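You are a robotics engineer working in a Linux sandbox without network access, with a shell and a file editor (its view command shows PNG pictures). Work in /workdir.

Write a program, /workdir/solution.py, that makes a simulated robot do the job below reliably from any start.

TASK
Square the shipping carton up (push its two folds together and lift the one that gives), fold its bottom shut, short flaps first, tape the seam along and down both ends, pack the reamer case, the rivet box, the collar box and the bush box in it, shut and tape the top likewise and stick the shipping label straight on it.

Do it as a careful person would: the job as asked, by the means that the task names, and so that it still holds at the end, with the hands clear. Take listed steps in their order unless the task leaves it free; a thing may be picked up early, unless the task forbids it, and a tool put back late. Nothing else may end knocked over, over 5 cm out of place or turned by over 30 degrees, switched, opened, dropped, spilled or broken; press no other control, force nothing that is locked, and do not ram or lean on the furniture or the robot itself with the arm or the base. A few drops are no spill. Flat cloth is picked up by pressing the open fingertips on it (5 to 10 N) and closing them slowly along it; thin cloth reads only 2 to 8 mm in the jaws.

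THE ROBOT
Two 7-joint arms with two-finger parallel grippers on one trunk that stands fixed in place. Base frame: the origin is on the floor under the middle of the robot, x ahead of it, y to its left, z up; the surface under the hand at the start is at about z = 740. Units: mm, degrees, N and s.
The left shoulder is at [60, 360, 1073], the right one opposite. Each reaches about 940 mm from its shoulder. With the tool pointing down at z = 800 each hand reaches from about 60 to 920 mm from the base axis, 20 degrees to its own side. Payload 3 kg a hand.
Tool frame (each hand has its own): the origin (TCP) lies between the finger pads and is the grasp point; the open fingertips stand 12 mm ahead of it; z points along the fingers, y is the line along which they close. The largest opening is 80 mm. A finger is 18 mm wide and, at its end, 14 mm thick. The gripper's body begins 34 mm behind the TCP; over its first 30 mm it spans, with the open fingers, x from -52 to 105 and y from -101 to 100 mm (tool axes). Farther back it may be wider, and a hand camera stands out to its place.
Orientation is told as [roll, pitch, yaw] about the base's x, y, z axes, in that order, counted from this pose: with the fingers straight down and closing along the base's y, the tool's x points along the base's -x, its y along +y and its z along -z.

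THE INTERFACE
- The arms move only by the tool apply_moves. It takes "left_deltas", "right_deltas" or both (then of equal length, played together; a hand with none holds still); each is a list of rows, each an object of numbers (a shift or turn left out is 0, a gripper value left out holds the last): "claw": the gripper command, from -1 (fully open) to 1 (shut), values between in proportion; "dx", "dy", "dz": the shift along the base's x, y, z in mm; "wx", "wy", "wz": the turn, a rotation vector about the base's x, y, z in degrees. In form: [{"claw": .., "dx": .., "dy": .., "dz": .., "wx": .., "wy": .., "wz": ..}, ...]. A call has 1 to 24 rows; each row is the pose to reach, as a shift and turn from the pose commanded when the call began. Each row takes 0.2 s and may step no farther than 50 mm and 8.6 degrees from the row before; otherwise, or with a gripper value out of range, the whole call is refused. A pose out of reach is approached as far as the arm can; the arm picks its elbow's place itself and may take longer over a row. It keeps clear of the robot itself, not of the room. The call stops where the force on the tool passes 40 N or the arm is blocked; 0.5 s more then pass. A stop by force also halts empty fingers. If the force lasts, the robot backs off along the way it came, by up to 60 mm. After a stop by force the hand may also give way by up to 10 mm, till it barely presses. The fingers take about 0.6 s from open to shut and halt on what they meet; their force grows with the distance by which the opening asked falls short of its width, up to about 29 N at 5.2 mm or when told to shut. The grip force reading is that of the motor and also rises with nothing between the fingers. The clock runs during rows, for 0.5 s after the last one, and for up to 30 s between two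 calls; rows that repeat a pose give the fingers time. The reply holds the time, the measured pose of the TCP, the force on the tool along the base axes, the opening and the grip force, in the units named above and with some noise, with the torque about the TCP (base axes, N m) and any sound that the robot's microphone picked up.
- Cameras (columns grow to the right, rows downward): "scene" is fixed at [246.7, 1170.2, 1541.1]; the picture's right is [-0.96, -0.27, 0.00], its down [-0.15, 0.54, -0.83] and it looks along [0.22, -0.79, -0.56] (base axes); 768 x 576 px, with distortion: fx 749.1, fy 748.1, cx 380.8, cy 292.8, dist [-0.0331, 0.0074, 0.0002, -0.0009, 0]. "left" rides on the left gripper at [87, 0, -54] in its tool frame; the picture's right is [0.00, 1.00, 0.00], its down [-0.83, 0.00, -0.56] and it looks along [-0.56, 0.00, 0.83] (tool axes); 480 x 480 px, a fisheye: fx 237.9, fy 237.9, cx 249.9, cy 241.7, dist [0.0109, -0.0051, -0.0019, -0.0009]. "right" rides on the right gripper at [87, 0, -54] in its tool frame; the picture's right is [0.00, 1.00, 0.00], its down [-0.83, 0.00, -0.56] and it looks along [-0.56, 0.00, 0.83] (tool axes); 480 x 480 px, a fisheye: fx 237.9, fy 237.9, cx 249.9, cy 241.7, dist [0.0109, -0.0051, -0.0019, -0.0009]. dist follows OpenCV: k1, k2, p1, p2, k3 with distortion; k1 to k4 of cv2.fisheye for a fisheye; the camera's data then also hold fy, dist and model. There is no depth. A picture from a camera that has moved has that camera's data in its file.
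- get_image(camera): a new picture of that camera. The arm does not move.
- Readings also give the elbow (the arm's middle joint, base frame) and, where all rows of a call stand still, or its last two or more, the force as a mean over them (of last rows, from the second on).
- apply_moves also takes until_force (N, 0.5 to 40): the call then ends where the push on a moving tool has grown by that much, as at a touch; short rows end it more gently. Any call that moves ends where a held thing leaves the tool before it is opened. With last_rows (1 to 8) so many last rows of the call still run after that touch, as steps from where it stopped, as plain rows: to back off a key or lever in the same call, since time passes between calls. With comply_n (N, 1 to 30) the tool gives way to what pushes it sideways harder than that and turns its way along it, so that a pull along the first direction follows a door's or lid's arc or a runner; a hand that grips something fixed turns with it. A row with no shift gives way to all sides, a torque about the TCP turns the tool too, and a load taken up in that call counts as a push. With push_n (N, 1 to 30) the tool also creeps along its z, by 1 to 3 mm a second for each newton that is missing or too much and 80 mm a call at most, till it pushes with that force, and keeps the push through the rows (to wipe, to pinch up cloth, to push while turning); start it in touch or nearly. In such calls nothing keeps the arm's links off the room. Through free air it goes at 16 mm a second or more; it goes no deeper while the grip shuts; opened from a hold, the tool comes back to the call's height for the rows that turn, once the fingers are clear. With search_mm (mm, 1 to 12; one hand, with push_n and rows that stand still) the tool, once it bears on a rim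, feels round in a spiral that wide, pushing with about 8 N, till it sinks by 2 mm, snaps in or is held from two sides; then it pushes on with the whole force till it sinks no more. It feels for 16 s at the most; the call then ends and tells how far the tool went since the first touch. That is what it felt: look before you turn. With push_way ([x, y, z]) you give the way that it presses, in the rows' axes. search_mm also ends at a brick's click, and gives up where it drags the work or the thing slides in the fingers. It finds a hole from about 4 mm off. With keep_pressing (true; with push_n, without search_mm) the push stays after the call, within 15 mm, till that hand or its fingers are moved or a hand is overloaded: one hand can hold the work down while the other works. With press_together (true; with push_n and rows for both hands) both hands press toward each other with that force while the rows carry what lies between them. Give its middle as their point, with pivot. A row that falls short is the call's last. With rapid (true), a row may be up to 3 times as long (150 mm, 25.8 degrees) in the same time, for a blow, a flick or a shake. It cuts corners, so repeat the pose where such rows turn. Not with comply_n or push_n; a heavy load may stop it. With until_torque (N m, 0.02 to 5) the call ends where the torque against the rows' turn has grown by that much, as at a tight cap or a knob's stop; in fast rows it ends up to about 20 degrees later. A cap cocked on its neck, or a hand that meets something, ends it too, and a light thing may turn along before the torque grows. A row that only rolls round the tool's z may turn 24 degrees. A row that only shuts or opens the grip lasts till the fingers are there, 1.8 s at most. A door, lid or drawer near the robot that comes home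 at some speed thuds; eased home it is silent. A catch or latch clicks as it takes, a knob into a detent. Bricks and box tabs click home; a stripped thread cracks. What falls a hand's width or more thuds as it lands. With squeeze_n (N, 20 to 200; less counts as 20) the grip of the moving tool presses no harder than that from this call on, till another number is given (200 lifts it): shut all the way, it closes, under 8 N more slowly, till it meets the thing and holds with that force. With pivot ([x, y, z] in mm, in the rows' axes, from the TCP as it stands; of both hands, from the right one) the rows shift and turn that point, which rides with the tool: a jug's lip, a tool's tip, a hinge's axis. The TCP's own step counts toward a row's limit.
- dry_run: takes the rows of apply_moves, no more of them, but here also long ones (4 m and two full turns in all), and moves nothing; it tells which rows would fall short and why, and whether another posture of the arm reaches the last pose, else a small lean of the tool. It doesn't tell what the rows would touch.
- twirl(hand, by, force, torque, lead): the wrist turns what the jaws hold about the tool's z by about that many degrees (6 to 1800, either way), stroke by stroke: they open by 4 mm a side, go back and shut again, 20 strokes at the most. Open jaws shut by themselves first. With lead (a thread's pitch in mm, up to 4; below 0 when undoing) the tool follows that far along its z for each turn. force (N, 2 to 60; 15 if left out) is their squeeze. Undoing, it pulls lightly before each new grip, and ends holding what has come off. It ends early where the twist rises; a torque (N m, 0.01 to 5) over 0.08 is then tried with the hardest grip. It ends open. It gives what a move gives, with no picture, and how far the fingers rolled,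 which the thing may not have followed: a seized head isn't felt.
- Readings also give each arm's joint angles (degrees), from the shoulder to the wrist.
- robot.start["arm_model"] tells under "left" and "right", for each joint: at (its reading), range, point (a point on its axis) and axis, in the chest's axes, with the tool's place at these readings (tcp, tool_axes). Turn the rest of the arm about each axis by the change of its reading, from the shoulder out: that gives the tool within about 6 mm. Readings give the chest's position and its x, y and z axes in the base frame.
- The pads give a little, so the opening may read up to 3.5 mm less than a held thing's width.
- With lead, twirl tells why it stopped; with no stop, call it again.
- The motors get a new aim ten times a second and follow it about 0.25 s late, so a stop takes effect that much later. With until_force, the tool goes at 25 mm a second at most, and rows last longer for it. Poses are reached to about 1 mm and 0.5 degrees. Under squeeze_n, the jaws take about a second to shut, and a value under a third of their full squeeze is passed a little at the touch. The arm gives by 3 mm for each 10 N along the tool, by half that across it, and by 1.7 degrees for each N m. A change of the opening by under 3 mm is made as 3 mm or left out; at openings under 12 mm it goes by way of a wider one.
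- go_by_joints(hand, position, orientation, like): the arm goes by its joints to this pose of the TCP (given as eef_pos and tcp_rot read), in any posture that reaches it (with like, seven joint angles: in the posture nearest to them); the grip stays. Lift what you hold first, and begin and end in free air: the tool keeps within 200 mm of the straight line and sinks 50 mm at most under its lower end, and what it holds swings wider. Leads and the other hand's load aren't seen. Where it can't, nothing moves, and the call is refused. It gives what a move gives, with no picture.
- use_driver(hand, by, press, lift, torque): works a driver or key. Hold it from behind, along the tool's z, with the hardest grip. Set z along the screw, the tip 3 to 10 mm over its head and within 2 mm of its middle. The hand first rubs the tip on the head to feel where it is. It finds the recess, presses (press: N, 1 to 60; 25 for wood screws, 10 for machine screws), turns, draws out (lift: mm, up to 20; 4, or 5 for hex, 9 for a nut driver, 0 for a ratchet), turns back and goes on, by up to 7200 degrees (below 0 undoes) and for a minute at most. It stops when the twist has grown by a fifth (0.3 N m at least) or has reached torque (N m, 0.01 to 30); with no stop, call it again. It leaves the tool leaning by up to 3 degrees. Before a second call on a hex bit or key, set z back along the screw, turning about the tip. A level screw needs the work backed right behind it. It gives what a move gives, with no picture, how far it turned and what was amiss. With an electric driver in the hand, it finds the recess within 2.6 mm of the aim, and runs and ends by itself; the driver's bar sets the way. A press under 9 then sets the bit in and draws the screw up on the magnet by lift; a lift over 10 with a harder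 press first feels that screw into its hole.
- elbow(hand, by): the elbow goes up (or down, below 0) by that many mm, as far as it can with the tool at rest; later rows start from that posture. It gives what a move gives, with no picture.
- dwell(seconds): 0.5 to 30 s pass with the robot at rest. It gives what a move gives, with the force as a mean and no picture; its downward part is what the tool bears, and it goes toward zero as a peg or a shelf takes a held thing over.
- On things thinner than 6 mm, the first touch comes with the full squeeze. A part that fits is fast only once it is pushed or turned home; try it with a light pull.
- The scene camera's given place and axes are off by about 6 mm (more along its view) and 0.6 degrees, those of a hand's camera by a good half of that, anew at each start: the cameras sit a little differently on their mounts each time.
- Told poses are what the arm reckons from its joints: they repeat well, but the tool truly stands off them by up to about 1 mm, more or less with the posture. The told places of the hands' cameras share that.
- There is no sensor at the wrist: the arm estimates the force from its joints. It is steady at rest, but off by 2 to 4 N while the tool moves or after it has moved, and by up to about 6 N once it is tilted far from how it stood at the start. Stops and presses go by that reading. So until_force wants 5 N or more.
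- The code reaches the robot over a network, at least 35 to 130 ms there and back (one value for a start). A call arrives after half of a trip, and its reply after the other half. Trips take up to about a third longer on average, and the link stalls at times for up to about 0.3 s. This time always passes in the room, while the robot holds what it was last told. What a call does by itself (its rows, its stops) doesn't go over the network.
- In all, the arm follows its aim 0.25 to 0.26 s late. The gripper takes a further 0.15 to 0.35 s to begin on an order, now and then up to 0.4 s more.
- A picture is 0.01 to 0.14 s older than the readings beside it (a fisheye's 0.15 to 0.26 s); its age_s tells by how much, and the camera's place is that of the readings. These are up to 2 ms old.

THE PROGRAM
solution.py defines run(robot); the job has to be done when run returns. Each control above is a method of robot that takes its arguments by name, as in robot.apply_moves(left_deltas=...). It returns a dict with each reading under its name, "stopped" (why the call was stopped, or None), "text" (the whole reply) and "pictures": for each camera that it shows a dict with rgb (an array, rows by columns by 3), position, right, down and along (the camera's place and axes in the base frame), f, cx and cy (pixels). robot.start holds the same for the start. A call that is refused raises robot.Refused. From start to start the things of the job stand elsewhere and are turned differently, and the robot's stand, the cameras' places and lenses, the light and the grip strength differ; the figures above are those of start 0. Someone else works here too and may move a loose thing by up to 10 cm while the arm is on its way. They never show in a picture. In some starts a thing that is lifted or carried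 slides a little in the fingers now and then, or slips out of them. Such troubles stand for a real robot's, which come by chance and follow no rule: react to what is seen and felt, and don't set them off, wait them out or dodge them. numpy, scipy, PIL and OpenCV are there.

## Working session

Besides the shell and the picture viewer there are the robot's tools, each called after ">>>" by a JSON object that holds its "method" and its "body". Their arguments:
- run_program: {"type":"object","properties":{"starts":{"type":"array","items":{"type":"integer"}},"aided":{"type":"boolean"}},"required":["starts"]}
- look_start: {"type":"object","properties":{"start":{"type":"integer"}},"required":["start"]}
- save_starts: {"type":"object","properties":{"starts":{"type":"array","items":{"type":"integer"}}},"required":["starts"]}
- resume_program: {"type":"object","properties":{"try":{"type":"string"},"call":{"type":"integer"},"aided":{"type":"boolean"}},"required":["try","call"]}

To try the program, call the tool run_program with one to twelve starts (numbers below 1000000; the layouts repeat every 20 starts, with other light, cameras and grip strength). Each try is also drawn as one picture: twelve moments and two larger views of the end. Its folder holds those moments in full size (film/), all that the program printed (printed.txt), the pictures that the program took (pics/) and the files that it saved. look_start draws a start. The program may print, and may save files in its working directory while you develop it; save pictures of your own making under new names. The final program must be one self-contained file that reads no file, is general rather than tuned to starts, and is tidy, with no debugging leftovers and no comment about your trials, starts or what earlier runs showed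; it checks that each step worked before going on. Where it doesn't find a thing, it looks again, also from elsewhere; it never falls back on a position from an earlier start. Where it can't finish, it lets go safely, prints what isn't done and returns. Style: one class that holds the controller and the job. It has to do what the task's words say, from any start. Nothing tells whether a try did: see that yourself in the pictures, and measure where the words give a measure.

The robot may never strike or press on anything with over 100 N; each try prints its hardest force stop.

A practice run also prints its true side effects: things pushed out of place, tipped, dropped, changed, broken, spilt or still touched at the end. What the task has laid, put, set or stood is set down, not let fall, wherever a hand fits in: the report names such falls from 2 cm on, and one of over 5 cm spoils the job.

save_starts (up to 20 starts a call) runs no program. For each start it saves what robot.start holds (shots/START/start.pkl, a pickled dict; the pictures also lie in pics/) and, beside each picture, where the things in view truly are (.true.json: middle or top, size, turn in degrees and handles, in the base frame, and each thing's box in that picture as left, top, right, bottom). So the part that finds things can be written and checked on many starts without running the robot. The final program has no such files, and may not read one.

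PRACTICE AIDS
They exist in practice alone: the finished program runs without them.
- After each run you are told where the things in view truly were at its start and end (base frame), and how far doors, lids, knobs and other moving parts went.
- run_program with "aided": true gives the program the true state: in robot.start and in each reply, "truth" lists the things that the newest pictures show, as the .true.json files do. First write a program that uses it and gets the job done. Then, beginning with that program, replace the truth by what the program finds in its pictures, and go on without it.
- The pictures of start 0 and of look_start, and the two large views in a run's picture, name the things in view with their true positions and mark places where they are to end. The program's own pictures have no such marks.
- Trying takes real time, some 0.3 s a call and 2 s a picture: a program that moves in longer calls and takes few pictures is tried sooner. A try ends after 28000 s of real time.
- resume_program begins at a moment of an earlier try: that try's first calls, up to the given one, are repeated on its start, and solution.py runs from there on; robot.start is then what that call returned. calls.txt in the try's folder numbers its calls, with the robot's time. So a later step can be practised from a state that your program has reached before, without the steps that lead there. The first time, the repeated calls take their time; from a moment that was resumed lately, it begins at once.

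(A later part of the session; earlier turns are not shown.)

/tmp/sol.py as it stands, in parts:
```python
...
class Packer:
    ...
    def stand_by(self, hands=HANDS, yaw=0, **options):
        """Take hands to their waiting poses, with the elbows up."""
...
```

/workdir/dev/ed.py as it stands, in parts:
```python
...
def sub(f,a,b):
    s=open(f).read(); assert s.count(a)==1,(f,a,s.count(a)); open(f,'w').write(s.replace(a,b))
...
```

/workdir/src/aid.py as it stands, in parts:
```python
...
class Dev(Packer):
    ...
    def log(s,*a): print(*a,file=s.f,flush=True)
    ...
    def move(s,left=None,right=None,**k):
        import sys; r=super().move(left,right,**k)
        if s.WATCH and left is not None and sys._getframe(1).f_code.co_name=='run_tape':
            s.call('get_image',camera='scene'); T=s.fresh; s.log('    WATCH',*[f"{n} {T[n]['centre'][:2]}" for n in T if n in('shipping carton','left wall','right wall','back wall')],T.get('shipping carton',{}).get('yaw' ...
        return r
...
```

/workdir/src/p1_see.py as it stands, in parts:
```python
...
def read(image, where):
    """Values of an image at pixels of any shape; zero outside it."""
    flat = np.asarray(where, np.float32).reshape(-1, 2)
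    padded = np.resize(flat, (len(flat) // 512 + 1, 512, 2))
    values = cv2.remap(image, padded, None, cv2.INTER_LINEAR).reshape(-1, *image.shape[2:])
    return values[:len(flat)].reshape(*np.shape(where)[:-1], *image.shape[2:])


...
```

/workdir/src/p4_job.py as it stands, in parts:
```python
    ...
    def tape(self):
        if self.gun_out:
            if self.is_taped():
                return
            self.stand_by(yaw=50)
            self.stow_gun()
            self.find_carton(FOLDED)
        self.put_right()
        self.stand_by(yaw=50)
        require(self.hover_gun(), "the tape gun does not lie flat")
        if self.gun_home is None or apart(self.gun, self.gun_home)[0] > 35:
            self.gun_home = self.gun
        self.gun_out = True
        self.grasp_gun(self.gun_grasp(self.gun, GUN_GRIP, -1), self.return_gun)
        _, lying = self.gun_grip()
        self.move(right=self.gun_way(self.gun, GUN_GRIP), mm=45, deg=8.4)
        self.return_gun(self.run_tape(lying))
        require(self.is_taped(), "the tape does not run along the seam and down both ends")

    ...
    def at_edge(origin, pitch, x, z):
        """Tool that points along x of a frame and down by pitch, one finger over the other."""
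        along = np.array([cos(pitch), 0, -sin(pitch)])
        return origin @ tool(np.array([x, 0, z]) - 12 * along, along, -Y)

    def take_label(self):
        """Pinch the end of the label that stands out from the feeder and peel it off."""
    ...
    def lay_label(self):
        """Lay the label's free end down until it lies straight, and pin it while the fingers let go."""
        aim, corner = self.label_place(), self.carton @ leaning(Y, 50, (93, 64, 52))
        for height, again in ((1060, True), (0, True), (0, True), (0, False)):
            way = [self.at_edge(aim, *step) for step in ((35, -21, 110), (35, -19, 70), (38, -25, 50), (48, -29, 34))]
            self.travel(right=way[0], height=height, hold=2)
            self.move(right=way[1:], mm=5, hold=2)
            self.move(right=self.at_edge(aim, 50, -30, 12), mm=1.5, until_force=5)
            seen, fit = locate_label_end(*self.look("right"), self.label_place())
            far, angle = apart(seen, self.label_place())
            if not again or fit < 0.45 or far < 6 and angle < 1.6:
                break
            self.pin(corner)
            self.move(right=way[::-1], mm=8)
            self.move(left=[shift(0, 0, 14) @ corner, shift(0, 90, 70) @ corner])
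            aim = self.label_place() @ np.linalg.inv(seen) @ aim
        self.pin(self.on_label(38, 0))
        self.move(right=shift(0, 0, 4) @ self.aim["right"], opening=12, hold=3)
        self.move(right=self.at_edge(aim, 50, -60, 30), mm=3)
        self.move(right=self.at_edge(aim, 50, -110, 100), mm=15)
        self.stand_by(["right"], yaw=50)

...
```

```bash
cd /workdir/src; cat p1_head.py p2_motion.py p3_vision.py; cat lab_t.py | head -60; cat ../dev/lab.py
```

```text
"""Make up a shipping carton, pack four boxes in it, tape it shut and label it.

Poses are 4 x 4 matrices in the base frame (mm, degrees). The frame of the standing carton
lies in the middle of its walls, with x along the seam, away from the robot, and z up.
"""
import contextlib
import functools
import itertools
import math
import re
from types import SimpleNamespace

import cv2
import numpy as np
from scipy.optimize import least_squares
from scipy.spatial.transform import Rotation

X, Y, Z = np.eye(3)
TABLE = 740.0
DOWN = np.diag([-1.0, 1.0, -1.0])
HANDS = ("left", "right")
SIDE = {"left": 1, "right": -1}


def sin(degrees):
    return math.sin(math.radians(degrees))


def cos(degrees):
    return math.cos(math.radians(degrees))


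def wrap(angle, period=360.0, middle=0.0):
    return (angle - middle + period / 2) % period - period / 2 + middle


def rot(axis, degrees):
    return Rotation.from_rotvec(np.asarray(axis, float) * degrees, degrees=True).as_matrix()


def frame(origin=(0, 0, 0), axes=np.eye(3)):
    pose = np.eye(4)
    pose[:3, :3], pose[:3, 3] = axes, origin
    return pose


def level(x, y, z, yaw=0.0):
    return frame((x, y, z), rot(Z, yaw))


def shift(x, y, z):
    return frame((x, y, z))


def turn(axis, degrees):
    return frame(axes=rot(axis, degrees))


def place(pose, points):
    return np.asarray(points, float) @ pose[:3, :3].T + pose[:3, 3]


def yaw_of(pose):
    return math.degrees(math.atan2(pose[1, 0], pose[0, 0]))


def tool(point, along, x):
    """Tool pose with the TCP at point, the fingers along a direction and the camera toward x."""
    z, x = np.asarray(along, float), np.asarray(x, float)
    return frame(point, np.stack([x, np.cross(z, x), z], 1))


def leaning(outward, lean, tip):
    """Tool that leans outward, camera on that side, with its fingertips' inner edge at tip."""
    outward = np.asarray(outward, float)
    x, z = outward * cos(lean) - Z * sin(lean), -outward * sin(lean) - Z * cos(lean)
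    return tool(np.asarray(tip, float) - 12 * z - 9 * x, z, x)


def gap(start, end):
    """Shift and rotation vector from one pose to another."""
    turning = Rotation.from_matrix(end[:3, :3] @ start[:3, :3].T).as_rotvec(degrees=True)
    return end[:3, 3] - start[:3, 3], turning


def apart(start, end):
    return tuple(np.linalg.norm(part) for part in gap(start, end))


def blend(start, end, share):
    step, turning = gap(start, end)
    return frame(start[:3, 3] + share * step, rot(turning, share) @ start[:3, :3])


def rows_between(starts, goals, mm, deg):
    """Rows of poses, by hand, that lead to the goals in even steps of at most mm and deg."""
    sizes = [apart(starts[hand], goal) for hand, goal in goals.items()]
    count = max(1, math.ceil(max(max(far / mm, angle / deg) for far, angle in sizes) - 1e-6))
    return [{hand: blend(starts[hand], goal, (k + 1) / count) for hand, goal in goals.items()} for k in range(count)]


def raised(poses, height):
    return [shift(0, 0, height) @ pose for pose in poses]


def descent(pose):
    return [shift(0, 0, height) @ pose for height in range(0, 101, 20)]


def rim(outline, count=6):
    """Points spread along the edges of an outline."""
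    edges = np.roll(outline, -1, 0) - outline
    return np.concatenate([outline + edges * k / count for k in range(count)])


def clearance(points, outlines):
    """Least distance of points from convex outlines, seen from above; below zero inside one."""
    least = np.inf
    for outline in outlines:
        corners = outline[:, :2]
        edges = np.roll(corners, -1, 0) - corners
        offsets = points[:, None, :2] - corners
        along = np.clip((offsets * edges).sum(2) / ((edges ** 2).sum(1) + 1e-9), 0, 1)
        distance = np.linalg.norm(offsets - along[..., None] * edges, axis=2).min(1)
        inside = np.ptp(1 * (edges[:, 0] * offsets[..., 1] > edges[:, 1] * offsets[..., 0]), axis=1) == 0
        least = np.where(inside, -distance, distance).min(initial=least)
    return least


def rectangle(pose, x0, x1, y0, y1):
    return place(pose, [(x0, y0, 0), (x1, y0, 0), (x1, y1, 0), (x0, y1, 0)])


BOXES = {
    "rivet box": (85, 55, 36),
    "collar box": (70, 50, 36),
    "bush box": (60, 45, 34),
    "reamer case": (125, 40, 24),
}
COLOURS = {"rivet box": "blue", "collar box": "green", "bush box": "pale", "reamer case": "orange"}
PACKED = {  # grip on the box; place of the TCP, side of the camera and pitch in the carton's frame
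    "bush box": ((0, 17), (0, 14, 1), -Y, 6),
    "collar box": ((0, 17), (0, -14, 1), Y, 6),
    "reamer case": ((1, 0), (8, -27, 31), -X, 0),
    "rivet box": ((1, -6), (8, 27, 36), -X, 0),
}
WALLS = ((Y, 78, 108, 52), (-Y, 78, 108, 52), (X, 108, 78, 47), (-X, 108, 78, 47))  # side, distance, half width, top
OPEN, SPREAD, FOLDED, CLOSED = (0, 0, 0, 0), (-49, -49, 0, 0), (48, 48, 85, 85), (90, 90, 90, 90)  # flap angles
OUTLOOKS = ((560, 330, 1150, 25, -100), (470, 230, 1200, 15, 0), (400, 380, 1130, 15, -40), (620, 190, 1150, 20, 40))
GUN_OUTLOOKS = ((650, 230, 1180, 15, -90), (380, 230, 1180, 15, -40), (470, 230, 1200, 15, 0))
HAND_BODY = [(105, 15, -48), (20, 101, -34), (-20, 101, -34), (-52, 15, -46),
             (-52, -15, -46), (-20, -101, -34), (20, -101, -34), (105, -15, -48)]
LEFT_HAND_SWEEP = [(-103, 0, 0), (-103, 180, 0), (-18, 272, 0), (18, 272, 0), (118, 205, 0), (118, 0, 0)]
ELBOW_UP, ELBOW_OUT = [0, -20, 0, 140, 0, 60, -50], [-45, 40, 60, 125, -90, 35, -20]  # joint angles
GUN_GRIP = 58  # in the gun's frame, which lies mid-handle with x toward the roll
GUN_ROLL = (131, 25, 0)
GUN_OUTLINE = np.array([(-60, 0, 0), (77, -30, 0), (248, -46, 0), (248, 30, 0), (187, 80, 0), (77, 80, 0)])
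PLATE = np.array([(49, 15), (49, -37), (153, -37), (235, 37)])  # the gun's side plate, seen from outside
PLATE_EDGE = np.array([(4, -4), (4, 4), (-2, 4), (-16, -6)])  # steps inward from its corners
GUN_HOLD = tool((GUN_GRIP - 236, 34, 0), -Z, -X)  # the tool, seen from the roller
CAMERA = tool((87, 0, -54), (-sin(34), 0, cos(34)), Y)  # in the frame of its tool


def require(condition, complaint):
    if not condition:
        raise RuntimeError(complaint)


class Packer:
    """The controller of both arms and the job that it does. A step that fails raises RuntimeError."""

    def __init__(self, robot):
        self.robot = robot
        self.now = robot.start
        self.aim = {hand: self.pose(hand) for hand in HANDS}
        self.sounds = ""
        self.mount = {hand: np.eye(4) for hand in HANDS}
        self.wood, self.boxes, self.sizes = {}, {}, dict(BOXES)
        self.gun = self.gun_home = self.label = self.carton = self.flaps = self.spot = self.slant = None
        self.near_edge = self.left_edge = self.leaflet = self.flat = None
        self.gun_out = False  # taken from its place and not yet seen back there
        self.tumbled = set()  # what has been let go of and may lie in any way
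        self.foot = None  # how far the squared carton reaches below its middle
        self.load = {}  # what a hand holds, as the way to put it down

    # ---------------------------------------------------------------- moving

    def call(self, name, **arguments):
        reply = getattr(self.robot, name)(**arguments)
        if "left_eef_pos" in reply:
            self.now = reply
        self.sounds += f" {reply.get('heard') or ''}"
        return reply

    def pose(self, hand):
        turned = Rotation.from_euler("xyz", self.now[hand + "_tcp_rot"], degrees=True)
        return frame(self.now[hand + "_eef_pos"], turned.as_matrix() @ DOWN)

    def force(self, hand):
        return np.array(self.now[hand + "_ft_force"])

    def opening(self, hand):
        return self.now[hand + "_opening"]

    def move(self, left=None, right=None, opening=None, mm=40, deg=8, hold=0, **options):
        """Lead the hands through poses, in step. True if an until_force touch ended the move.

        A pose on the way may be missed by a little where it lies at the end of an arm's reach.
        """
        paths = {hand: [path] if isinstance(path, np.ndarray) else list(path)
                 for hand, path in zip(HANDS, (left, right)) if path is not None}
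        rows = []
        for index in range(max(map(len, paths.values()))):
            goals = {hand: path[min(index, len(path) - 1)] for hand, path in paths.items()}
            rows += rows_between(rows[-1] if rows else self.aim, goals, mm, deg)
        rows += rows[-1:] * hold
        for _ in range(20):
            rows[:1] = rows_between(self.aim, rows[0], 49, 8.5)
            played = self.play(rows[:24], opening, options)
            if not played:
                return True
            reached, rows = rows[played - 1], rows[played:]
            for hand, goal in reached.items():
                far, angle = apart(goal, self.aim[hand])
                give = 8 + 0.6 * np.linalg.norm(self.force(hand))
                require(far < give + 15 * bool(rows) and angle < give, "a pose is out of reach")
            if not rows:
                return False
        raise RuntimeError("a path is out of reach")

    def play(self, rows, opening, options):
        """Send rows to the arms. Returns how many of them ran, or None after an until_force touch."""
        deltas = {}
        for hand in rows[0]:
            claw = {} if opening is None else {"claw": 1 - opening / 40}
            steps = [np.concatenate(gap(self.aim[hand], row[hand])).tolist() for row in rows]
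            deltas[hand + "_deltas"] = [dict(zip(("dx", "dy", "dz", "wx", "wy", "wz"), step), **claw)
                                        for step in steps]
        reply = self.call("apply_moves", **deltas, **options)
        if reply["stopped"]:
            self.aim = {hand: self.pose(hand) for hand in HANDS}
            reason = reply["stopped"].split(";")[0]
            require("as much as was asked" in reason, reason)
            return None
        short = dict(re.findall(r"(left|right) hand out of reach\D*(\d+)", reply["text"]))
        played = min(map(int, short.values()), default=len(rows))
        self.aim.update({hand: self.pose(hand) if hand in short else goal for hand, goal in rows[played - 1].items()})
        return played

    def both(self, pairs, **options):
        left, right = zip(*pairs)
        return self.move(left, right, **options)

    def one(self, hand, path, **options):
        return self.move(**{hand: path}, **options)

    def grip(self, hand, opening, hold=2):
        self.one(hand, self.aim[hand], opening=opening, hold=hold)
        return self.opening(hand)

    @staticmethod
    def heading(hand, pose):
        """Yaw of a tool, counted within the travel of that hand's last joint."""
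        camera = pose[:2, 0] - pose[:2, 2] * pose[2, 0] / min(pose[2, 2], -0.3)
        return wrap(math.degrees(math.atan2(-camera[1], -camera[0])), 360, -55 * SIDE[hand])

    @staticmethod
    def stretch(hand, pose):
        """Distance from the shoulder to the wrist for a tool pose."""
        return np.linalg.norm(place(pose, (0, 0, -207)) - (60, 360 * SIDE[hand], 1073))

    def route(self, hand, goal, height):
        """Up to a height, across to above the goal, turning the way that the wrist can, and down."""
        start = self.aim[hand]
        above = [shift(0, 0, max(0, height - pose[2, 3])) @ pose for pose in (start, goal)]
        first, second = self.heading(hand, start), self.heading(hand, goal)
        middle = blend(*above, 0.5)
        if abs(first - second) > 140:
            middle[:3, :3] = rot(Z, (first + second) / 2) @ DOWN
        while self.stretch(hand, middle) < 300:
            middle[0, 3] += 10
        return [above[0], middle, above[1], goal]

    def travel(self, left=None, right=None, height=1010, **options):
        goals = {hand: goal for hand, goal in zip(HANDS, (left, right)) if goal is not None}
        self.move(**{hand: self.route(hand, goal, height) for hand, goal in goals.items()},
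                  **{"mm": 48, "deg": 8.4, **options})

    def aside(self, hand, yaw=0):
        """Waiting pose of a hand beside the working spot; yaw counts toward camera outward."""
        middle = 0 if self.spot is None else self.spot[1]
        return frame((480, middle + 340 * SIDE[hand], 1060), rot(Z, -yaw * SIDE[hand]) @ DOWN)

    def stand_by(self, hands=HANDS, yaw=0, **options):
        """Take hands to their waiting poses, with the elbows up."""
        self.travel(**{hand: self.aside(hand, yaw) for hand in hands}, **options)
        for hand in hands:
            joints = self.now[hand + "_joint angles"]
            if abs(joints[2]) > 10 or abs(joints[4]) > 22:
                with contextlib.suppress(self.robot.Refused):
                    self.go_by_joints(hand, self.aside(hand, yaw), ELBOW_UP[:6] + [-yaw])

    def park(self, hand):
        """Take a hand well out of the other one's way."""
        self.travel(**{hand: frame((420, 540 * SIDE[hand], 1100), DOWN)})

    def raise_elbow(self, hand):
        """Bring an elbow that has swung out and down back up, with the tool at rest."""
        with contextlib.suppress(self.robot.Refused):
            if self.now[hand + "_elbow"][2] < 1360:
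                self.call("elbow", hand=hand, by=1400 - self.now[hand + "_elbow"][2])

    def go_by_joints(self, hand, goal, like):
        """Go to a pose through free air, into the posture nearest to the given joint angles."""
        angles = Rotation.from_matrix(goal[:3, :3] @ DOWN).as_euler("xyz", degrees=True)
        reply = self.call("go_by_joints", hand=hand, position=goal[:3, 3].tolist(),
                          orientation=angles.tolist(), like=like)
        self.aim[hand] = self.pose(hand) if reply["stopped"] else goal
        require(not reply["stopped"], reply["stopped"])

    # ---------------------------------------------------------------- looking

    def look(self, *hands):
        views = []
        for hand in hands:
            view = make_view(self.call("get_image", camera=hand)["pictures"][hand], self.opening(hand))
            if hand not in self.wood:
                self.wood[hand] = wood_colour(view)
            view.hand, view.pose = hand, view.told @ self.mount[hand]
            view.colours -= self.wood[hand]
            view.kinds = classify(view.colours)
            views.append(view)
        return views

    def look_over(self, x, y, z, tilt, yaw, opening=80):
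        """Views of both hands from poses that mirror each other."""
        self.travel(*(eye((x, y * SIDE[hand], z), tilt, yaw * SIDE[hand]) for hand in HANDS),
                    height=980 if self.foot is None else 1040, opening=opening, hold=1)
        return self.look(*HANDS)

    def seek(self, name, locate, good, views, window, wide=None):
        """What locate finds in the views; unless it fits well, search the table from other places too."""
        best = locate(views, window)
        for outlook in OUTLOOKS:
            if best[1] < good:
                other = locate(self.look_over(*outlook), self.table() if wide is None else wide)
                best = max(best, other, key=lambda found: found[1])
        require(best[1] > 0.7 * good, f"the {name} cannot be found")
        return best[0]

    def table(self):
        return np.array([self.near_edge, self.leaflet[0, 3] + 130, -650, self.left_edge])

    def survey(self):
        """Look the table over from three sides, true up the cameras and find everything."""
        views = self.look_over(470, 230, 1200, 15, 0, 0)
        views += self.look_over(520, 170, 1050, 25, 40) + self.look_over(520, 310, 1050, 25, -100)
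        self.mount = true_mounts(views)
        for view in views:
            view.pose = view.told @ self.mount[view.hand]
        self.leaflet = self.seek("leaflet", locate_leaflet, 0.3, views, (600, 900, -150, 200), (500, 1000, -400, 400))
        self.near_edge, self.left_edge = table_edges(views, self.leaflet)
        self.find_flat(views, (self.near_edge + 100, 750, -300, 350), 0.35)
        self.gun = self.seek("tape gun", locate_gun, 0.45, views, (self.near_edge + 20, 650, -620, -150))
        self.find_label(views, (520, 900, -560, -120), 0.26)
        for name in BOXES:
            self.find_box(name, views, self.table() + (0, -100, 350, 0), 0.28)
        self.choose_spot()

    def find_flat(self, views, window, good=0.4):
        self.carton = self.seek("flat carton", locate_flat, good, views, window)

    def find_label(self, views, window, good=0.3):
        self.label = self.seek("label", locate_label, good, views, window)

    def sight_box(self, name, views, window):
        """Pose and size of a box, which lies flat unless it has tumbled on to a side or an end, and the fit."""
        taken = self.footprints(name) + self.fixtures()
        taken += [rectangle(self.carton, -108, 108, -78, 78)] if self.foot else []
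        options = []
        for order in ((0, 1, 2), (0, 2, 1), (1, 2, 0))[:3 if name in self.tumbled else 1]:
            size = tuple(BOXES[name][axis] for axis in order)
            pose, fit = locate_box(views, name, window, size, taken)
            options.append((fit + 0.1 * (not options), (pose, size), fit))
        return max(options, key=lambda option: option[0])[1:]

    def find_box(self, name, views, window=None, good=0.35):
        window = around(self.boxes[name][:, 3], 120) if window is None else window
        sight = functools.partial(self.sight_box, name)
        self.boxes[name], self.sizes[name] = self.seek(name, sight, good, views, window)

    def check_neighbours(self, name, views):
        """Note where the boxes near one are now, as far as the views show them well."""
        for other, box in self.boxes.items():
            if other != name and apart(box, self.boxes[name])[0] < 220:
                found, fit = self.sight_box(other, views, around(box[:, 3], 110))
                if fit > 0.5:
                    self.boxes[other], self.sizes[other] = found

    def find_carton(self, flaps):
        """Look at the squared carton from two corners, and from the sides if it is not as expected.

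        Returns the views, with the flap angles and the shear that they show.
        """
        views = []
        for x, y, tilt, yaw in ((195, 195, 52, -135), (0, 280, 45, -90)):
            self.travel(*(eye(self.carton[:3, 3] + (x * SIDE[hand], y * SIDE[hand], 225), tilt,
                              yaw + 180 * (hand == "right")) for hand in HANDS), height=1030, hold=1)
            views += self.look(*HANDS)
            pose, angles, shear, fit = locate_carton(views, self.carton, -self.foot, flaps)
            if fit > 0.3 and np.abs(angles - flaps).max() < 25:
                break
        for x, y, yaw in itertools.product((0, -150), (120, -120), (-25, 25)):
            if fit < 0.3:
                guess = frame(self.carton[:3, 3] + (x, y, 0), rot(Z, yaw) @ self.carton[:3, :3])
                other = locate_carton(views, guess, -self.foot, flaps)
                pose, angles, shear, fit = other if other[3] > fit else (pose, angles, shear, fit)
        require(fit > 0.27, "the carton cannot be found")
        self.carton, self.flaps = pose, flaps
        return SimpleNamespace(views=views, long_flaps=angles[:2], short_flaps=angles[2:], shear=shear)
CASES=[(0, [788, -208, 15, 525, 146, 8]), (1, [756, -204, 7, 490, 161, 9]), (2, [726, -369, -7, 560, 10, 0]), (3, [626, -333, 0, 525, 46, 0]), (4, [697, -332, -5, 540, 48, 0]), (5, [819, -413, 1, 560, 0, 0]), (6, [676, -385, 0, 560, 0, 0]), (7, [727, -436, 0, 560, 0, 0]), (8, [678, -276, -11, 515, 109, 5]), (9, [799, -361, 21, 560, 0, 0]), (10, [730, -305, -15, 555, 41, 0]), (11, [804, -380, 10, 560, 0, 0]), (12, [740, -415, 22, 560, 0, 0]), (13, [686, -337, -25, 505, 52, 0]), (14, [650, -353, -31, 475, 69, 0]), (15, [629, -336, 0, 525, 41, 0]), (16, [728, -385, 0, 560, 0, 0]), (17, [674, -453, 10, 475, 69, 0]), (18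, [648, -398, 31, 530, 32, 0]), (19, [699, -369, -8, 520, 41, 0])]
@dev
def run(s):
    for k,(x,y,yaw,sx,sy,sl) in CASES:
        s.label=level(x,y,835,yaw); s.carton=level(sx,sy,793,sl); s.spot=np.array([sx,sy]); s.log('CASE',k)
        try:
            at=lambda x,z:s.at_edge(s.label,57,x,z)
            s.stand_by(['right'],yaw=50) ; s.park('left')
            s.travel(right=s.label@tool((-30,0,120),-Z,-X),opening=0)
            s.go_by_joints('right',at(-55,110),ELBOW_OUT)
            s.move(right=[at(-55,23),at(-27,25),at(-8,110)],mm=20)
            aim=s.label_place(); way=[s.at_edge(aim,*q) for q in((35,-21,110),(48,-29,34),(50,-30,12),(50,-60,30),(50,-110,100))]
            s.travel(right=way[0],height=1060); s.move(right=way[1:3],mm=15); s.move(right=way[3:],mm=15)
        except (RuntimeError,s.robot.Refused) as e: s.log('FAILED',e)
from off import *
D=pickle.load(open('/workdir/dev/scenes.pkl','rb')); out=[]
for k in range(20):
    d=D[k]; s=Packer.__new__(Packer); s.__dict__.update(d); s.choose_spot(); s.carton=s.home(53)
    out.append((k,[round(float(v)) for v in (*s.label[:2,3],yaw_of(s.label),*s.spot,s.slant)]))
    s.aim={'right':s.at_edge(s.label,57,-8,130)}; res=[]
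    for H in (0,1030,1060):
        way=s.route('right',s.at_edge(s.label_place(),35,-21,110),H); way=[s.aim['right']]+way
        P_=[blend(a,b,t) for a,b in zip(way,way[1:]) for t in np.linspace(0,1,15)]
        lab=np.array([(x,0,z) for x in (-40,0,40) for z in (30,60,100)]); body=rim(np.array(HAND_BODY,float),3)
        r=[]
        for pts in (lab,body):
            x,y,z=place(np.linalg.inv(s.leaflet),np.concatenate([place(p,pts) for p in P_])).T
            r.append(round(np.max([np.abs(y)-217,0.59*z-0.81*x-4,z-268],0).min()))
        res.append((r,[round(f(s.stretch('right',p) for p in P_)) for f in (min,max)]))
    print(out[-1],res)
open('/workdir/src/lab_t.py','w').write('CASES='+repr(out)+'''
@dev
def run(s):
    for k,(x,y,yaw,sx,sy,sl) in CASES:
        s.label=level(x,y,835,yaw); s.carton=level(sx,sy,793,sl); s.spot=np.array([sx,sy]); s.log('CASE',k)
        try:
            at=lambda x,z:s.at_edge(s.label,57,x,z)
            s.stand_by(['right'],yaw=50) ; s.park('left')
            s.travel(right=s.label@tool((-30,0,120),-Z,-X),opening=0)
            s.go_by_joints('right',at(-55,110),ELBOW_OUT)
            s.move(right=[at(-55,23),at(-27,25),at(-8,110)],mm=20)
            aim=s.label_place(); way=[s.at_edge(aim,*q) for q in((35,-21,110),(48,-29,34),(50,-30,12),(50,-60,30),(50,-110,100))]
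            s.travel(right=way[0],height=1060); s.move(right=way[1:3],mm=15); s.move(right=way[3:],mm=15)
        except (RuntimeError,s.robot.Refused) as e: s.log('FAILED',e)
''')
```

```bash
cd /workdir/dev; sed -i 's/for H in (0,1030,1060)/for H in (1060,1090,1120)/' lab.py; python3 lab.py
```

```text
(0, [788, -208, 15, 525, 146, 8]) [([105, 182], [548, 638]), ([105, 182], [556, 646]), ([105, 182], [565, 655])]
(1, [756, -204, 7, 490, 161, 9]) [([29, 57], [534, 608]), ([42, 57], [542, 617]), ([42, 57], [552, 627])]
(2, [726, -369, -7, 560, 10, 0]) [([141, 183], [483, 564]), ([155, 183], [491, 573]), ([168, 183], [502, 583])]
(3, [626, -333, 0, 525, 46, 0]) [([93, 179], [438, 527]), ([93, 179], [443, 534]), ([93, 179], [443, 542])]
(4, [697, -332, -5, 540, 48, 0]) [([69, 132], [481, 537]), ([69, 132], [490, 546]), ([69, 132], [501, 558])]
(5, [819, -413, 1, 560, 0, 0]) [([128, 163], [490, 654]), ([138, 163], [497, 662]), ([148, 163], [497, 671])]
(6, [676, -385, 0, 560, 0, 0]) [([92, 181], [454, 515]), ([92, 181], [464, 525]), ([92, 181], [475, 537])]
(7, [727, -436, 0, 560, 0, 0]) [([92, 180], [463, 568]), ([92, 180], [472, 577]), ([92, 180], [483, 588])]
(8, [678, -276, -11, 515, 109, 5]) [([78, 146], [493, 559]), ([78, 146], [502, 565]), ([78, 146], [508, 573])]
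(9, [799, -361, 21, 560, 0, 0]) [([115, 142], [486, 642]), ([128, 142], [495, 650]), ([128, 142], [497, 660])]
(10, [730, -305, -15, 555, 41, 0]) [([101, 199], [511, 577]), ([101, 199], [519, 586]), ([101, 199], [528, 597])]
(11, [804, -380, 10, 560, 0, 0]) [([112, 165], [488, 640]), ([112, 165], [497, 649]), ([112, 165], [497, 658])]
(12, [740, -415, 22, 560, 0, 0]) [([102, 174], [462, 593]), ([102, 174], [472, 602]), ([102, 174], [482, 612])]
(13, [686, -337, -25, 505, 52, 0]) [([84, 114], [478, 541]), ([90, 114], [487, 551]), ([90, 114], [498, 562])]
(14, [650, -353, -31, 475, 69, 0]) [([105, 137], [458, 524]), ([117, 137], [468, 530]), ([134, 137], [479, 539])]
(15, [629, -336, 0, 525, 41, 0]) [([95, 179], [438, 523]), ([95, 179], [446, 529]), ([95, 179], [446, 538])]
(16, [728, -385, 0, 560, 0, 0]) [([92, 181], [473, 565]), ([92, 181], [482, 574]), ([92, 181], [493, 585])]
(17, [674, -453, 10, 475, 69, 0]) [([93, 150], [412, 528]), ([108, 150], [423, 538]), ([122, 150], [436, 549])]
(18, [648, -398, 31, 530, 32, 0]) [([92, 174], [422, 517]), ([92, 174], [433, 526]), ([92, 174], [445, 537])]
(19, [699, -369, -8, 520, 41, 0]) [([95, 136], [464, 538]), ([106, 136], [474, 547]), ([119, 136], [485, 559])]
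```

```bash
cd /workdir/dev; cat > _e.py <<'E'
from ed import *
sub(P,"((1060, True), (0, True)","((1090, True), (0, True)")
sub(P,"""opening=12, hold=3)
        self.move(right=self.at_edge(aim, 50, -60, 30), mm=3)""","""opening=12, hold=3)
        self.labelled = True
        self.move(right=self.at_edge(aim, 50, -60, 30), mm=3)""")
sub(P,"""        self.stand_by(yaw=50)
        self.take_label()
        self.lay_label()""","""        if not self.labelled:
            self.stand_by(yaw=50)
            self.take_label()
            self.lay_label()""")
sub(H,"""        self.tumbled = set()""","""        self.labelled = False  # the label has been laid on the carton
        self.tumbled = set()""")
E
python3 _e.py; sed -i 's/height=1060/height=1090/' lab.py; python3 lab.py >/dev/null; cd ../src; cat mk; ./mk lab_t.py; grep -n "labelled" p*.py; cat aid.py | head -120
```

```text
#!/bin/bash
cd /workdir/src; cat p[1-4]*.py aid.py ${1:-t.py} > ../solution.py; python3 -m py_compile ../solution.py
p4_job.py:873:        self.labelled = True
p4_job.py:890:        if not self.labelled:
p4_job.py:961:        print("The carton is packed, taped and labelled.")

import time
Trouble=RuntimeError
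np.set_printoptions(precision=1,suppress=True,linewidth=200)
class Dev(Packer):
    TRUTH=True
    def __init__(s,robot):
        s.f=open('log.txt','a'); s.n=0; s.T={}; s.note(robot.start); super().__init__(robot)
    def log(s,*a): print(*a,file=s.f,flush=True)
    def note(s,o):
        if o.get('truth'): s.fresh={t['name'].replace('shipping carton ',''):t for t in o['truth']}; s.T.update(s.fresh)
    def call(s,name,**kw):
        import sys
        o=super().call(name,**kw); s.n+=1; s.note(o); s.last=o
        f=sys._getframe(1)
        while f.f_code.co_name in('call','play','move','one','both','grip','travel','look','pic','release','carry'): f=f.f_back
        if 'left_eef_pos' in o and name!='get_image':
            hs=[h for h in HANDS if h+'_deltas' in kw or kw.get('hand')==h] or HANDS
            s.log(f"#{s.n} t={o['time_s']} {f.f_code.co_name}",*[f"{h[0].upper()} {np.round(o[h+'_eef_pos']).astype(int)} {np.round(o[h+'_tcp_rot']).astype(int)} F{np.round(o[h+'_ft_force']).astype(int)} M{o[h+'_torque']} o{o[h+'_opening']:.0f}{'g%.0f'%o[h+'_grip_force'] if o[h+'_grip_force']>5 else ''} Q{np.round(o[h+'_joint angles']).astype(int)}" for h in hs],o['stopped'] or '',
              *[f'{k}: {v}' for k,v in o.items() if not any(k.startswith(p) for p in('left_','right_','chest','time_s','stopped','text','truth','pictures','right joints','left joints'))])
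        return o
    def pic(s,c='scene'):
        o=s.call('get_image',camera=c); out=[]
        for t in o.get('truth') or []:
            n=t['name']
            if n=='shipping carton': out.insert(0,f"carton {t['centre']} yaw {t['yaw']} tilt {t['tilt']}")
            elif n=='shipping label' and t['centre'][2]!=815: out.insert(0,f"LABEL {t['centre']} yaw {t['yaw']} tilt {t['tilt']} z {t['foot_top_z']}")
            elif 'now' in t: out.append(''.join(w[0] for w in n.split()[2:]).replace('bbf','Bb').replace('btf','Bt').replace('bw','Bw')+f"={t['now']:.1f}")
        s.log(f'#{s.n} PIC',c,' '.join(sorted(out))); return o
    def tf(s,n,dz=0,dyaw=0,key='centre'):
        t=s.T[n]; p=t[key] if key=='centre' else t[key][0]
        return level(p[0],p[1],p[2]+dz,t['yaw']+dyaw)
    def restore(s):
        import pickle,base64; s.slant=0; s.__dict__.update(pickle.loads(base64.b64decode(STATE)))
    def save(s):
        import pickle
        pickle.dump({k:v for k,v in s.__dict__.items() if k in('mount','wood','boxes','sizes','gun','gun_home','gun_out','label','carton','flaps','spot','slant','near_edge','left_edge','leaflet','tumbled','foot')},open(f'state_{s.n:04}.pkl','wb'))
    def look(s,*hands):
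        import pickle,sys
        V=[]
        for h in hands:
            v,=super().look(h); V.append(v); tag=getattr(s,'tag',None) or sys._getframe(1).f_code.co_name
            pickle.dump(dict(hand=h,tag=tag,picture=s.last['pictures'][h],truth=s.last.get('truth'),opening=s.opening(h),tool=s.pose(h),mount=s.mount[h],wood=s.wood[h],carton=s.carton,boxes=dict(s.boxes),gun=s.gun,label=s.label,n=s.n),open(f'v_{s.n:03}_{tag}_{h}.pkl','wb'))
        return V
    def snap(s,tag,*hands):
        s.tag=tag; s.look(*hands); s.tag=None
    def err(s,F,n,key='centre',d=0,per=360):
        r=f"{n} {F[:3,3]} {yaw_of(F):.1f} fit {s.fits}"
        if n in getattr(s,'fresh',{}):
            t=s.fresh[n]; p=t[key] if key=='centre' else t[key][0]; r+=f" err {F[:2,3]-p[:2]} {wrap(yaw_of(F)-t.get('yaw',0)-d,per):.1f} tilt {t.get('tilt')}"
        s.log('    SEEN',r)
    def seek(s,name,locate,*a):
        s.fits=[]
        def l(*b):
            r=locate(*b); s.fits.append(round(float(r[1]),2)); return r
        try: return super().seek(name,l,*a)
        except Trouble: s.log('    NOT FOUND',name,s.fits); raise
    def find_box(s,name,*a,**k): super().find_box(name,*a,**k); s.err(s.boxes[name],name,per=180)
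    def check_neighbours(s,name,v):
        b=dict(s.boxes); super().check_neighbours(name,v)
        for n in b:
            if b[n] is not s.boxes[n]: s.fits=f'nb moved {apart(b[n],s.boxes[n])[0]:.0f}'; s.err(s.boxes[n],n,per=180)
    def hover_gun(s):
        r=super().hover_gun(); s.fits=(GF[:],r); GF.clear(); s.err(s.gun,'red tape gun','handles'); return r
    def search_gun(s):
        try: super().search_gun()
        finally: s.fits=('SEARCH',GF[:],s.gun[:3,2].round(2).tolist()); GF.clear(); s.err(s.gun,'red tape gun','handles')
    def find_label(s,*a): super().find_label(*a); s.err(s.label,'shipping label',d=90)
    def find_flat(s,*a): super().find_flat(*a); s.err(s.carton,'shipping carton')
    def survey(s):
        super().survey(); s.log('    SURVEY spot',s.spot,'slant',round(s.slant),'edges',s.near_edge,s.left_edge,'leaflet',s.leaflet[:2,3])
    def find_carton(s,flaps,*a):
        before=s.carton; s.fresh={}; s.T={k:v for k,v in s.T.items() if 'wall' not in k and 'flap' not in k and k!='shipping carton'}
        try: r=super().find_carton(flaps,*a)
        finally: s.log('    CARTON',*[f"{p[:2,3]} yaw {math.degrees(math.atan2(-p[0,1],p[1,1])):.1f} moved {apart(p,before)[0]:.0f} flaps {fl.astype(int)} shear {sh:.0f} fit {fit:.2f};" for p,fl,sh,fit in LAST],s.truth_carton(LAST[-1][0]) if LAST else ''); LAST.clear()
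        if flaps==CLOSED: s.log('    TAPE',taped_share(r.views,s.carton))
        return r
    def truth_carton(s,p):
        T=s.T; r=''
        for a,b in (('shipping carton','back wall'),('left wall','right wall')):
            if a in T and b in T: r=f"err {p[:2,3]-(np.array(T[a]['centre'][:2])+T[b]['centre'][:2])/2}"; break
        return r+' '+' '.join(sorted(''.join(w[0] for w in n.split()).replace('bbf','Bb').replace('btf','Bt').replace('bw','Bw')+f"={t['now']:.0f}" for n,t in T.items() if 'now' in t and ('flap' in n or n=='left wall')))
    def gun_droop(s,l):
        r=super().gun_droop(l); t=s.T.get('red tape gun'); tr=None
        if t:
            inv=np.linalg.inv(s.pose('right')); h=place(inv,t['handles'][0]); c=place(inv,t['centre']); tr=np.degrees(np.arctan2(c[2]-h[2],h[0]-c[0])).round(1)
        s.log('    DROOP %.1f'%-gap(np.eye(4),r)[1][1],'true',tr); return r
    def feel_roller(s,t):
        r=super().feel_roller(t); s.log('    FEEL %.1f'%r); return r
    def release_gun(s,*a):
        s.pic('scene'); super().release_gun(*a)
    def drop_at(s,where):
        s.stand_by(yaw=50); s.hover_gun(); s.gun_home=s.gun; s.gun_out=True
        s.grasp_gun(s.gun_grasp(s.gun,GUN_GRIP,-1),s.return_gun); way=s.gun_way(s.gun,GUN_GRIP)
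        g=lambda x,z,l,y=0:s.gun_pose(GUN_HOLD,x,y,z,l)
        there=[g(30,40-s.foot,10,-160),g(136,6,6,-130),g(132,6,6)]; back=[g(-20,105,10,-160),g(-100,120,15,-40),g(-150,110,25)]
        path=way[:where] if isinstance(where,int) else way+(there if where[0]=='t' else back)[:int(where[1])]
        s.move(right=path,mm=45,deg=8.4); s.release('right',58); s.call('dwell',seconds=2); s.pic('scene'); s.pic('right')
        s.log('DROPPED',where,s.T.get('red tape gun')); s.let_go()
    def drops(s,*W):
        for w in W:
            try: s.drop_at(w)
            except Trouble as e: s.log('EARLY',e); s.let_go()
            s.attempt(s.stow_gun,3); s.find_carton(s.flaps); s.log('RECOVERED',w)
    def drop_views(s,w):
        s.drop_at(w); s.tag='drop'
        for o in OUTLOOKS: s.look_over(*o)
        s.stand_by()
        for p in ((380,-120,1180,15,40),(620,-80,1180,15,90),(400,-330,1080,35,60),(600,-330,1080,35,110)):
            s.travel(right=eye(p[:3],*p[3:]),height=1040,hold=1); s.look('right')
        s.stand_by(yaw=50); s.pic('scene')
    def recover(s):
        s.gun_home=s.gun
        try: s.find_carton(s.flaps)
        except Trouble as e: s.log('EARLY',e)
        s.stand_by(yaw=50); s.attempt(s.stow_gun,3); s.find_carton(s.flaps); s.put_right(); s.log('RECOVERED'); s.pic('scene')
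    DROP=None
    def bring_over(s,over):
        if s.DROP and s.DROP[0] is None: s.DROP.pop(0); return super().bring_over(over)
        if not s.DROP: return super().bring_over(over)Traceback (most recent call last):
  File "/workdir/dev/_e.py", line 13, in <module>
    sub(H,"""        self.tumbled = set()""","""        self.labelled = False  # the label has been laid on the carton
    ~~~^^^^^^^^^^^^^^^^^^^^^^^^^^^^^^^^^^^^^^^^^^^^^^^^^^^^^^^^^^^^^^^^^^^^^^^^^^^^^^^^^^^^^^^^^^^^^^^^^^^^^^^^^^^^^^^
            self.tumbled = set()""")
            ^^^^^^^^^^^^^^^^^^^^^^^^
  File "/workdir/dev/ed.py", line 4, in sub
    s=open(f).read(); assert s.count(a)==1,(f,a,s.count(a)); open(f,'w').write(s.replace(a,b))
                             ^^^^^^^^^^^^^
AssertionError: ('p1_head.py', '        self.tumbled = set()', 0)
```

```bash
cd /workdir/dev; cat > _e.py <<'E'
from ed import *
sub(M,"""        self.tumbled = set()""","""        self.labelled = False  # the label has been laid on the carton
        self.tumbled = set()""")
E
python3 _e.py; cd ../src; ./mk lab_t.py; grep -n "labelled" p*.py; cat t.py; sed -n 120,200p aid.py
```

```text
p2_motion.py:21:        self.labelled = False  # the label has been laid on the carton
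p4_job.py:873:        self.labelled = True
p4_job.py:890:        if not self.labelled:
p4_job.py:961:        print("The carton is packed, taped and labelled.")
@dev
def run(s):
    s.work(); s.pic('scene')
        if not s.DROP: return super().bring_over(over)
        y,z=s.DROP.pop(0); beside=frame(place(s.carton,(0,250,165)),over[:3,:3]); s.carry(shift(0,0,-95)@beside)
        y0=place(np.linalg.inv(s.carton),over[:3,3])[1]; at=frame(place(s.carton,(0,max(y,y0),z)),over[:3,:3])
        s.move(left=[beside,beside,frame(place(s.carton,(0,max(y,y0),165)),over[:3,:3]),at]); s.grip('left',80,4); s.inside(); s.grip('left',0,4)
        raise RuntimeError('dropped on purpose')
    def inside(s):
        s.snap('inside','left'); inv=np.linalg.inv(s.carton)
        s.log('    INSIDE',*[f"{n[:4]} {place(inv,t['centre']).round()} yaw {t['yaw']:.0f} tilt {t['tilt']};" for n,t in s.fresh.items() if n in BOXES and np.abs(place(inv,t['centre'])[:2]).max()<160])
    first=0
    def plan(s): return super().plan()[s.first:]
    def work(s,first=0): s.first=first; super().work()
    WATCH=False
    def move(s,left=None,right=None,**k):
        import sys; r=super().move(left,right,**k)
        if s.WATCH and left is not None and sys._getframe(1).f_code.co_name=='run_tape':
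            s.call('get_image',camera='scene'); T=s.fresh; s.log('    WATCH',*[f"{n} {T[n]['centre'][:2]}" for n in T if n in('shipping carton','left wall','right wall','back wall')],T.get('shipping carton',{}).get('yaw'))
        return r
    def let_go(s):
        import sys,traceback; s.log('MISHAP',sys.exc_info()[1],'' if isinstance(sys.exc_info()[1],Trouble) else traceback.format_exc()); s.save(); s.pic('scene'); s.snap('mishap',*HANDS); super().let_go()
    def attempt(s,step,*a):
        s.log('STEP',getattr(step,'__name__',None) or step.args,f'#{s.n}'); s.save(); return super().attempt(step,*a)
LAST=[]; GF=[]; SKEW=[]
def noting(f):
    def g(*a):
        r=f(*a); GF.append(round(float(r[1]),2)); return r
    return g
locate_gun,locate_tilted_gun=noting(locate_gun),noting(locate_tilted_gun)
_lle=locate_label_end
def locate_label_end(v,e):
    r=_lle(v,e)
    if SKEW: r=r[0]@turn(Z,SKEW.pop()),r[1]
    print('    LABELEND',place(np.linalg.inv(e),r[0][:3,3]),round(wrap(yaw_of(r[0])-yaw_of(e)),1),round(r[1],2),file=open('log.txt','a')); return r
_locate_carton=locate_carton
def locate_carton(*a):
    r=_locate_carton(*a); LAST.append(r); return r
def dev(job):
    def run(robot):
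        s=Dev(robot)
        try: job(s)
        except Trouble as e:
            s.log('TROUBLE',e,s.now['text'][:0]); s.pic('scene'); s.pic('left'); s.pic('right')
        except Exception:
            import traceback; s.log(traceback.format_exc())
    return run
```

>>> {"method": "run_program", "body": {"starts": [0]}}

```text
start 0: the program ran to its end; ended at 503 s after 179 calls; force stops 0; side effects: none; picture: runs/097_start0/film.png
truly, at the start (base frame, mm): shipping carton middle [502.0, 198.0, 742.0], turned -80.0 degrees; reamer case middle [762.0, 32.0, 752.0], turned -178.0 degrees; shipping carton inside top [459.0, 190.0, 818.0], turned -80.0 degrees; rivet box middle [483.0, 490.0, 758.0], turned 35.0 degrees; collar box middle [728.0, 250.0, 758.0], turned 88.0 degrees; bush box middle [656.0, 422.0, 757.0], turned 131.0 degrees; shipping label middle [786.0, -208.0, 815.0], turned -75.0 degrees; shipping carton left bottom flap middle [413.0, 212.0, 748.0], turned to 0.0 degrees (shut 90.0, open 0.0); shipping carton back top flap middle [617.0, 66.0, 751.0], turned to 0.0 degrees (shut 90.0, open 0.0); shipping carton left wall middle [497.0, 227.0, 748.0], turned to 2.0 degrees (shut 90.0, open 0.0); shipping carton back wall middle [529.0, 50.0, 751.0], turned to 178.0 degrees (shut 90.0, open 0.0); shipping carton front bottom flap middle [415.0, 182.0, 742.0], turned to 0.0 degrees (shut 90.0, open 0.0); shipping carton back bottom flap middle [442.0, 34.0, 751.0], turned to 0.0 degrees (shut 90.0, open 0.0); shipping carton left top flap middle [581.0, 242.0, 748.0], turned to 0.0 degrees (shut 90.0, open 0.0); shipping carton front top flap middle [590.0, 214.0, 742.0], turned to 0.0 degrees (shut 90.0, open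 0.0); red tape gun middle [553.0, -261.0, 769.0], turned 18.0 degrees
truly, at the end (base frame, mm): shipping carton middle [502.0, 198.0, 742.0], turned -80.0 degrees; reamer case middle [762.0, 32.0, 752.0], turned -178.0 degrees; shipping carton inside top [459.0, 190.0, 818.0], turned -80.0 degrees; rivet box middle [483.0, 490.0, 758.0], turned 35.0 degrees; collar box middle [728.0, 250.0, 758.0], turned 88.0 degrees; bush box middle [656.0, 422.0, 757.0], turned 131.0 degrees; shipping label middle [786.0, -208.0, 815.0], turned -75.0 degrees; shipping carton back bottom flap middle [442.0, 34.0, 751.0], turned to 0.0 degrees (shut 90.0, open 0.0); shipping carton front bottom flap middle [415.0, 182.0, 742.0], turned to 0.0 degrees (shut 90.0, open 0.0); shipping carton back wall middle [529.0, 50.0, 751.0], turned to 178.0 degrees (shut 90.0, open 0.0); shipping carton left bottom flap middle [413.0, 212.0, 748.0], turned to 0.0 degrees (shut 90.0, open 0.0); shipping carton left wall middle [497.0, 227.0, 748.0], turned to 2.0 degrees (shut 90.0, open 0.0); shipping carton back top flap middle [617.0, 66.0, 751.0], turned to 0.0 degrees (shut 90.0, open 0.0); shipping carton front top flap middle [590.0, 214.0, 742.0], turned to 0.0 degrees (shut 90.0, open 0.0); shipping carton left top flap middle [581.0, 242.0, 748.0], turned to 0.0 degrees (shut 90.0, open 0.0); red tape gun middle [553.0, -261.0, 769.0], turned 18.0 degrees
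truly, parts that move: shipping carton left bottom flap turns from 90 (shut) to 0 (open) degrees: 0 at the start, 0 to 0 on the way, 0 at the end; shipping carton back top flap turns from 90 (shut) to 0 (open) degrees: 0 at the start, 0 to 0 on the way, 0 at the end; shipping carton left wall turns from 90 (shut) to 0 (open) degrees: 2 at the start, 2 to 2 on the way, 2 at the end; shipping carton back wall turns from 90 (shut) to 0 (open) degrees: 178 at the start, 178 to 178 on the way, 178 at the end; shipping carton front bottom flap turns from 90 (shut) to 0 (open) degrees: 0 at the start, 0 to 0 on the way, 0 at the end; shipping carton back bottom flap turns from 90 (shut) to 0 (open) degrees: 0 at the start, 0 to 0 on the way, 0 at the end; shipping carton left top flap turns from 90 (shut) to 0 (open) degrees: 0 at the start, 0 to 0 on the way, 0 at the end; shipping carton front top flap turns from 90 (shut) to 0 (open) degrees: 0 at the start, 0 to 0 on the way, 0 at the end
```

```bash
cd /workdir; grep -c . runs/097_start0/log.txt; grep -E "FAILED|TROUBLE|Trace" runs/097_start0/log.txt; python3 - <<'E'
import re
L=open('/workdir/runs/097_start0/log.txt').read().split('CASE')[1:]
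for c in L:
    ls=c.strip().split('\n'); qs=[re.findall(r'R \[.*?Q\[(.*?)\]',l) for l in ls]; qs=[q[0] for q in qs if q]
    print(ls[0], ' | '.join(' '.join(q.split()) for q in qs[-4:]))
E
```

```text
199
0 -46 57 68 102 -83 38 -46 | 4 42 62 112 -109 65 26 | 6 53 59 108 -104 61 20 | -1 40 71 119 -92 64 22
1 -42 44 60 109 -80 31 -32 | 11 37 58 113 -105 63 29 | 12 49 55 109 -101 58 24 | 5 34 67 120 -88 61 24
2 -58 33 57 119 -78 24 -28 | -86 -22 128 125 -86 22 38 | -100 -31 139 123 -66 10 23 | -88 -8 137 135 -66 26 19
3 -45 9 40 140 -64 2 -34 | -54 -60 107 131 33 5 -45 | -68 -52 123 127 35 6 -51 | -41 -49 102 137 33 18 -47
4 -58 29 59 124 -80 22 -23 | -87 -23 133 122 -80 26 35 | -99 -32 143 121 -61 14 20 | -84 -12 137 132 -60 28 17
5 -56 53 61 98 -75 32 -52 | -75 -28 114 126 -82 14 38 | -93 -34 132 125 -62 6 20 | -79 -8 127 137 -66 25 18
6 -70 29 63 128 -78 17 -36 | -97 -17 139 126 -91 26 39 | -104 -29 143 124 -73 11 27 | -89 -7 137 136 -68 26 20
7 -66 37 58 118 -71 20 -49 | -95 -18 137 126 -90 26 38 | -102 -30 141 124 -71 10 25 | -89 -7 138 136 -68 26 19
8 -57 29 66 126 -84 32 -9 | -75 -31 125 119 -69 20 28 | -92 -36 142 117 -51 14 12 | -80 -16 138 128 -54 28 13
9 -62 62 71 102 -74 36 -74 | -16 28 66 128 -108 56 33 | -12 42 59 123 -105 53 27 | -26 24 80 135 -88 51 26
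10 -50 34 58 116 -82 34 -12 | -73 -34 114 123 -67 13 28 | -93 -36 135 122 -50 9 12 | -78 -14 129 132 -57 25 14
11 -59 56 65 102 -75 33 -60 | -72 -32 111 126 -78 12 36 | -92 -34 130 126 -60 5 19 | -76 -9 124 137 -65 24 17
12 -74 55 71 115 -68 28 -80 | -84 -22 124 126 -87 21 38 | -99 -31 138 124 -67 9 23 | -85 -7 133 136 -67 26 19
13 -57 26 62 124 -80 35 -2 | -84 -18 136 126 -81 31 36 | -93 -30 141 124 -62 16 24 | -80 -9 138 134 -61 32 21
14 -62 19 65 131 -78 33 4 | -80 -18 136 126 -78 34 36 | -89 -29 141 125 -60 18 24 | -76 -9 138 134 -58 35 22
15 -46 9 40 139 -64 2 -35 | -54 -61 107 131 41 5 -52 | -66 -54 122 126 43 7 -57 | -40 -52 101 137 40 19 -52
16 -58 32 53 119 -69 17 -43 | -92 -18 134 126 -90 25 39 | -104 -29 143 124 -73 11 27 | -89 -7 137 136 -68 27 20
17 -80 35 66 129 -63 14 -68 | -83 -17 139 127 -79 35 36 | -90 -28 142 125 -61 19 25 | -75 -9 137 134 -58 35 22
18 -92 78 88 130 -87 48 -82 | -16 38 74 127 -110 69 32 | -12 49 66 123 -107 64 28 | -22 39 85 133 -94 68 28
19 -58 26 54 124 -76 19 -26 | -87 -18 136 126 -83 30 36 | -96 -30 141 124 -64 15 24 | -82 -8 138 134 -62 31 20
```

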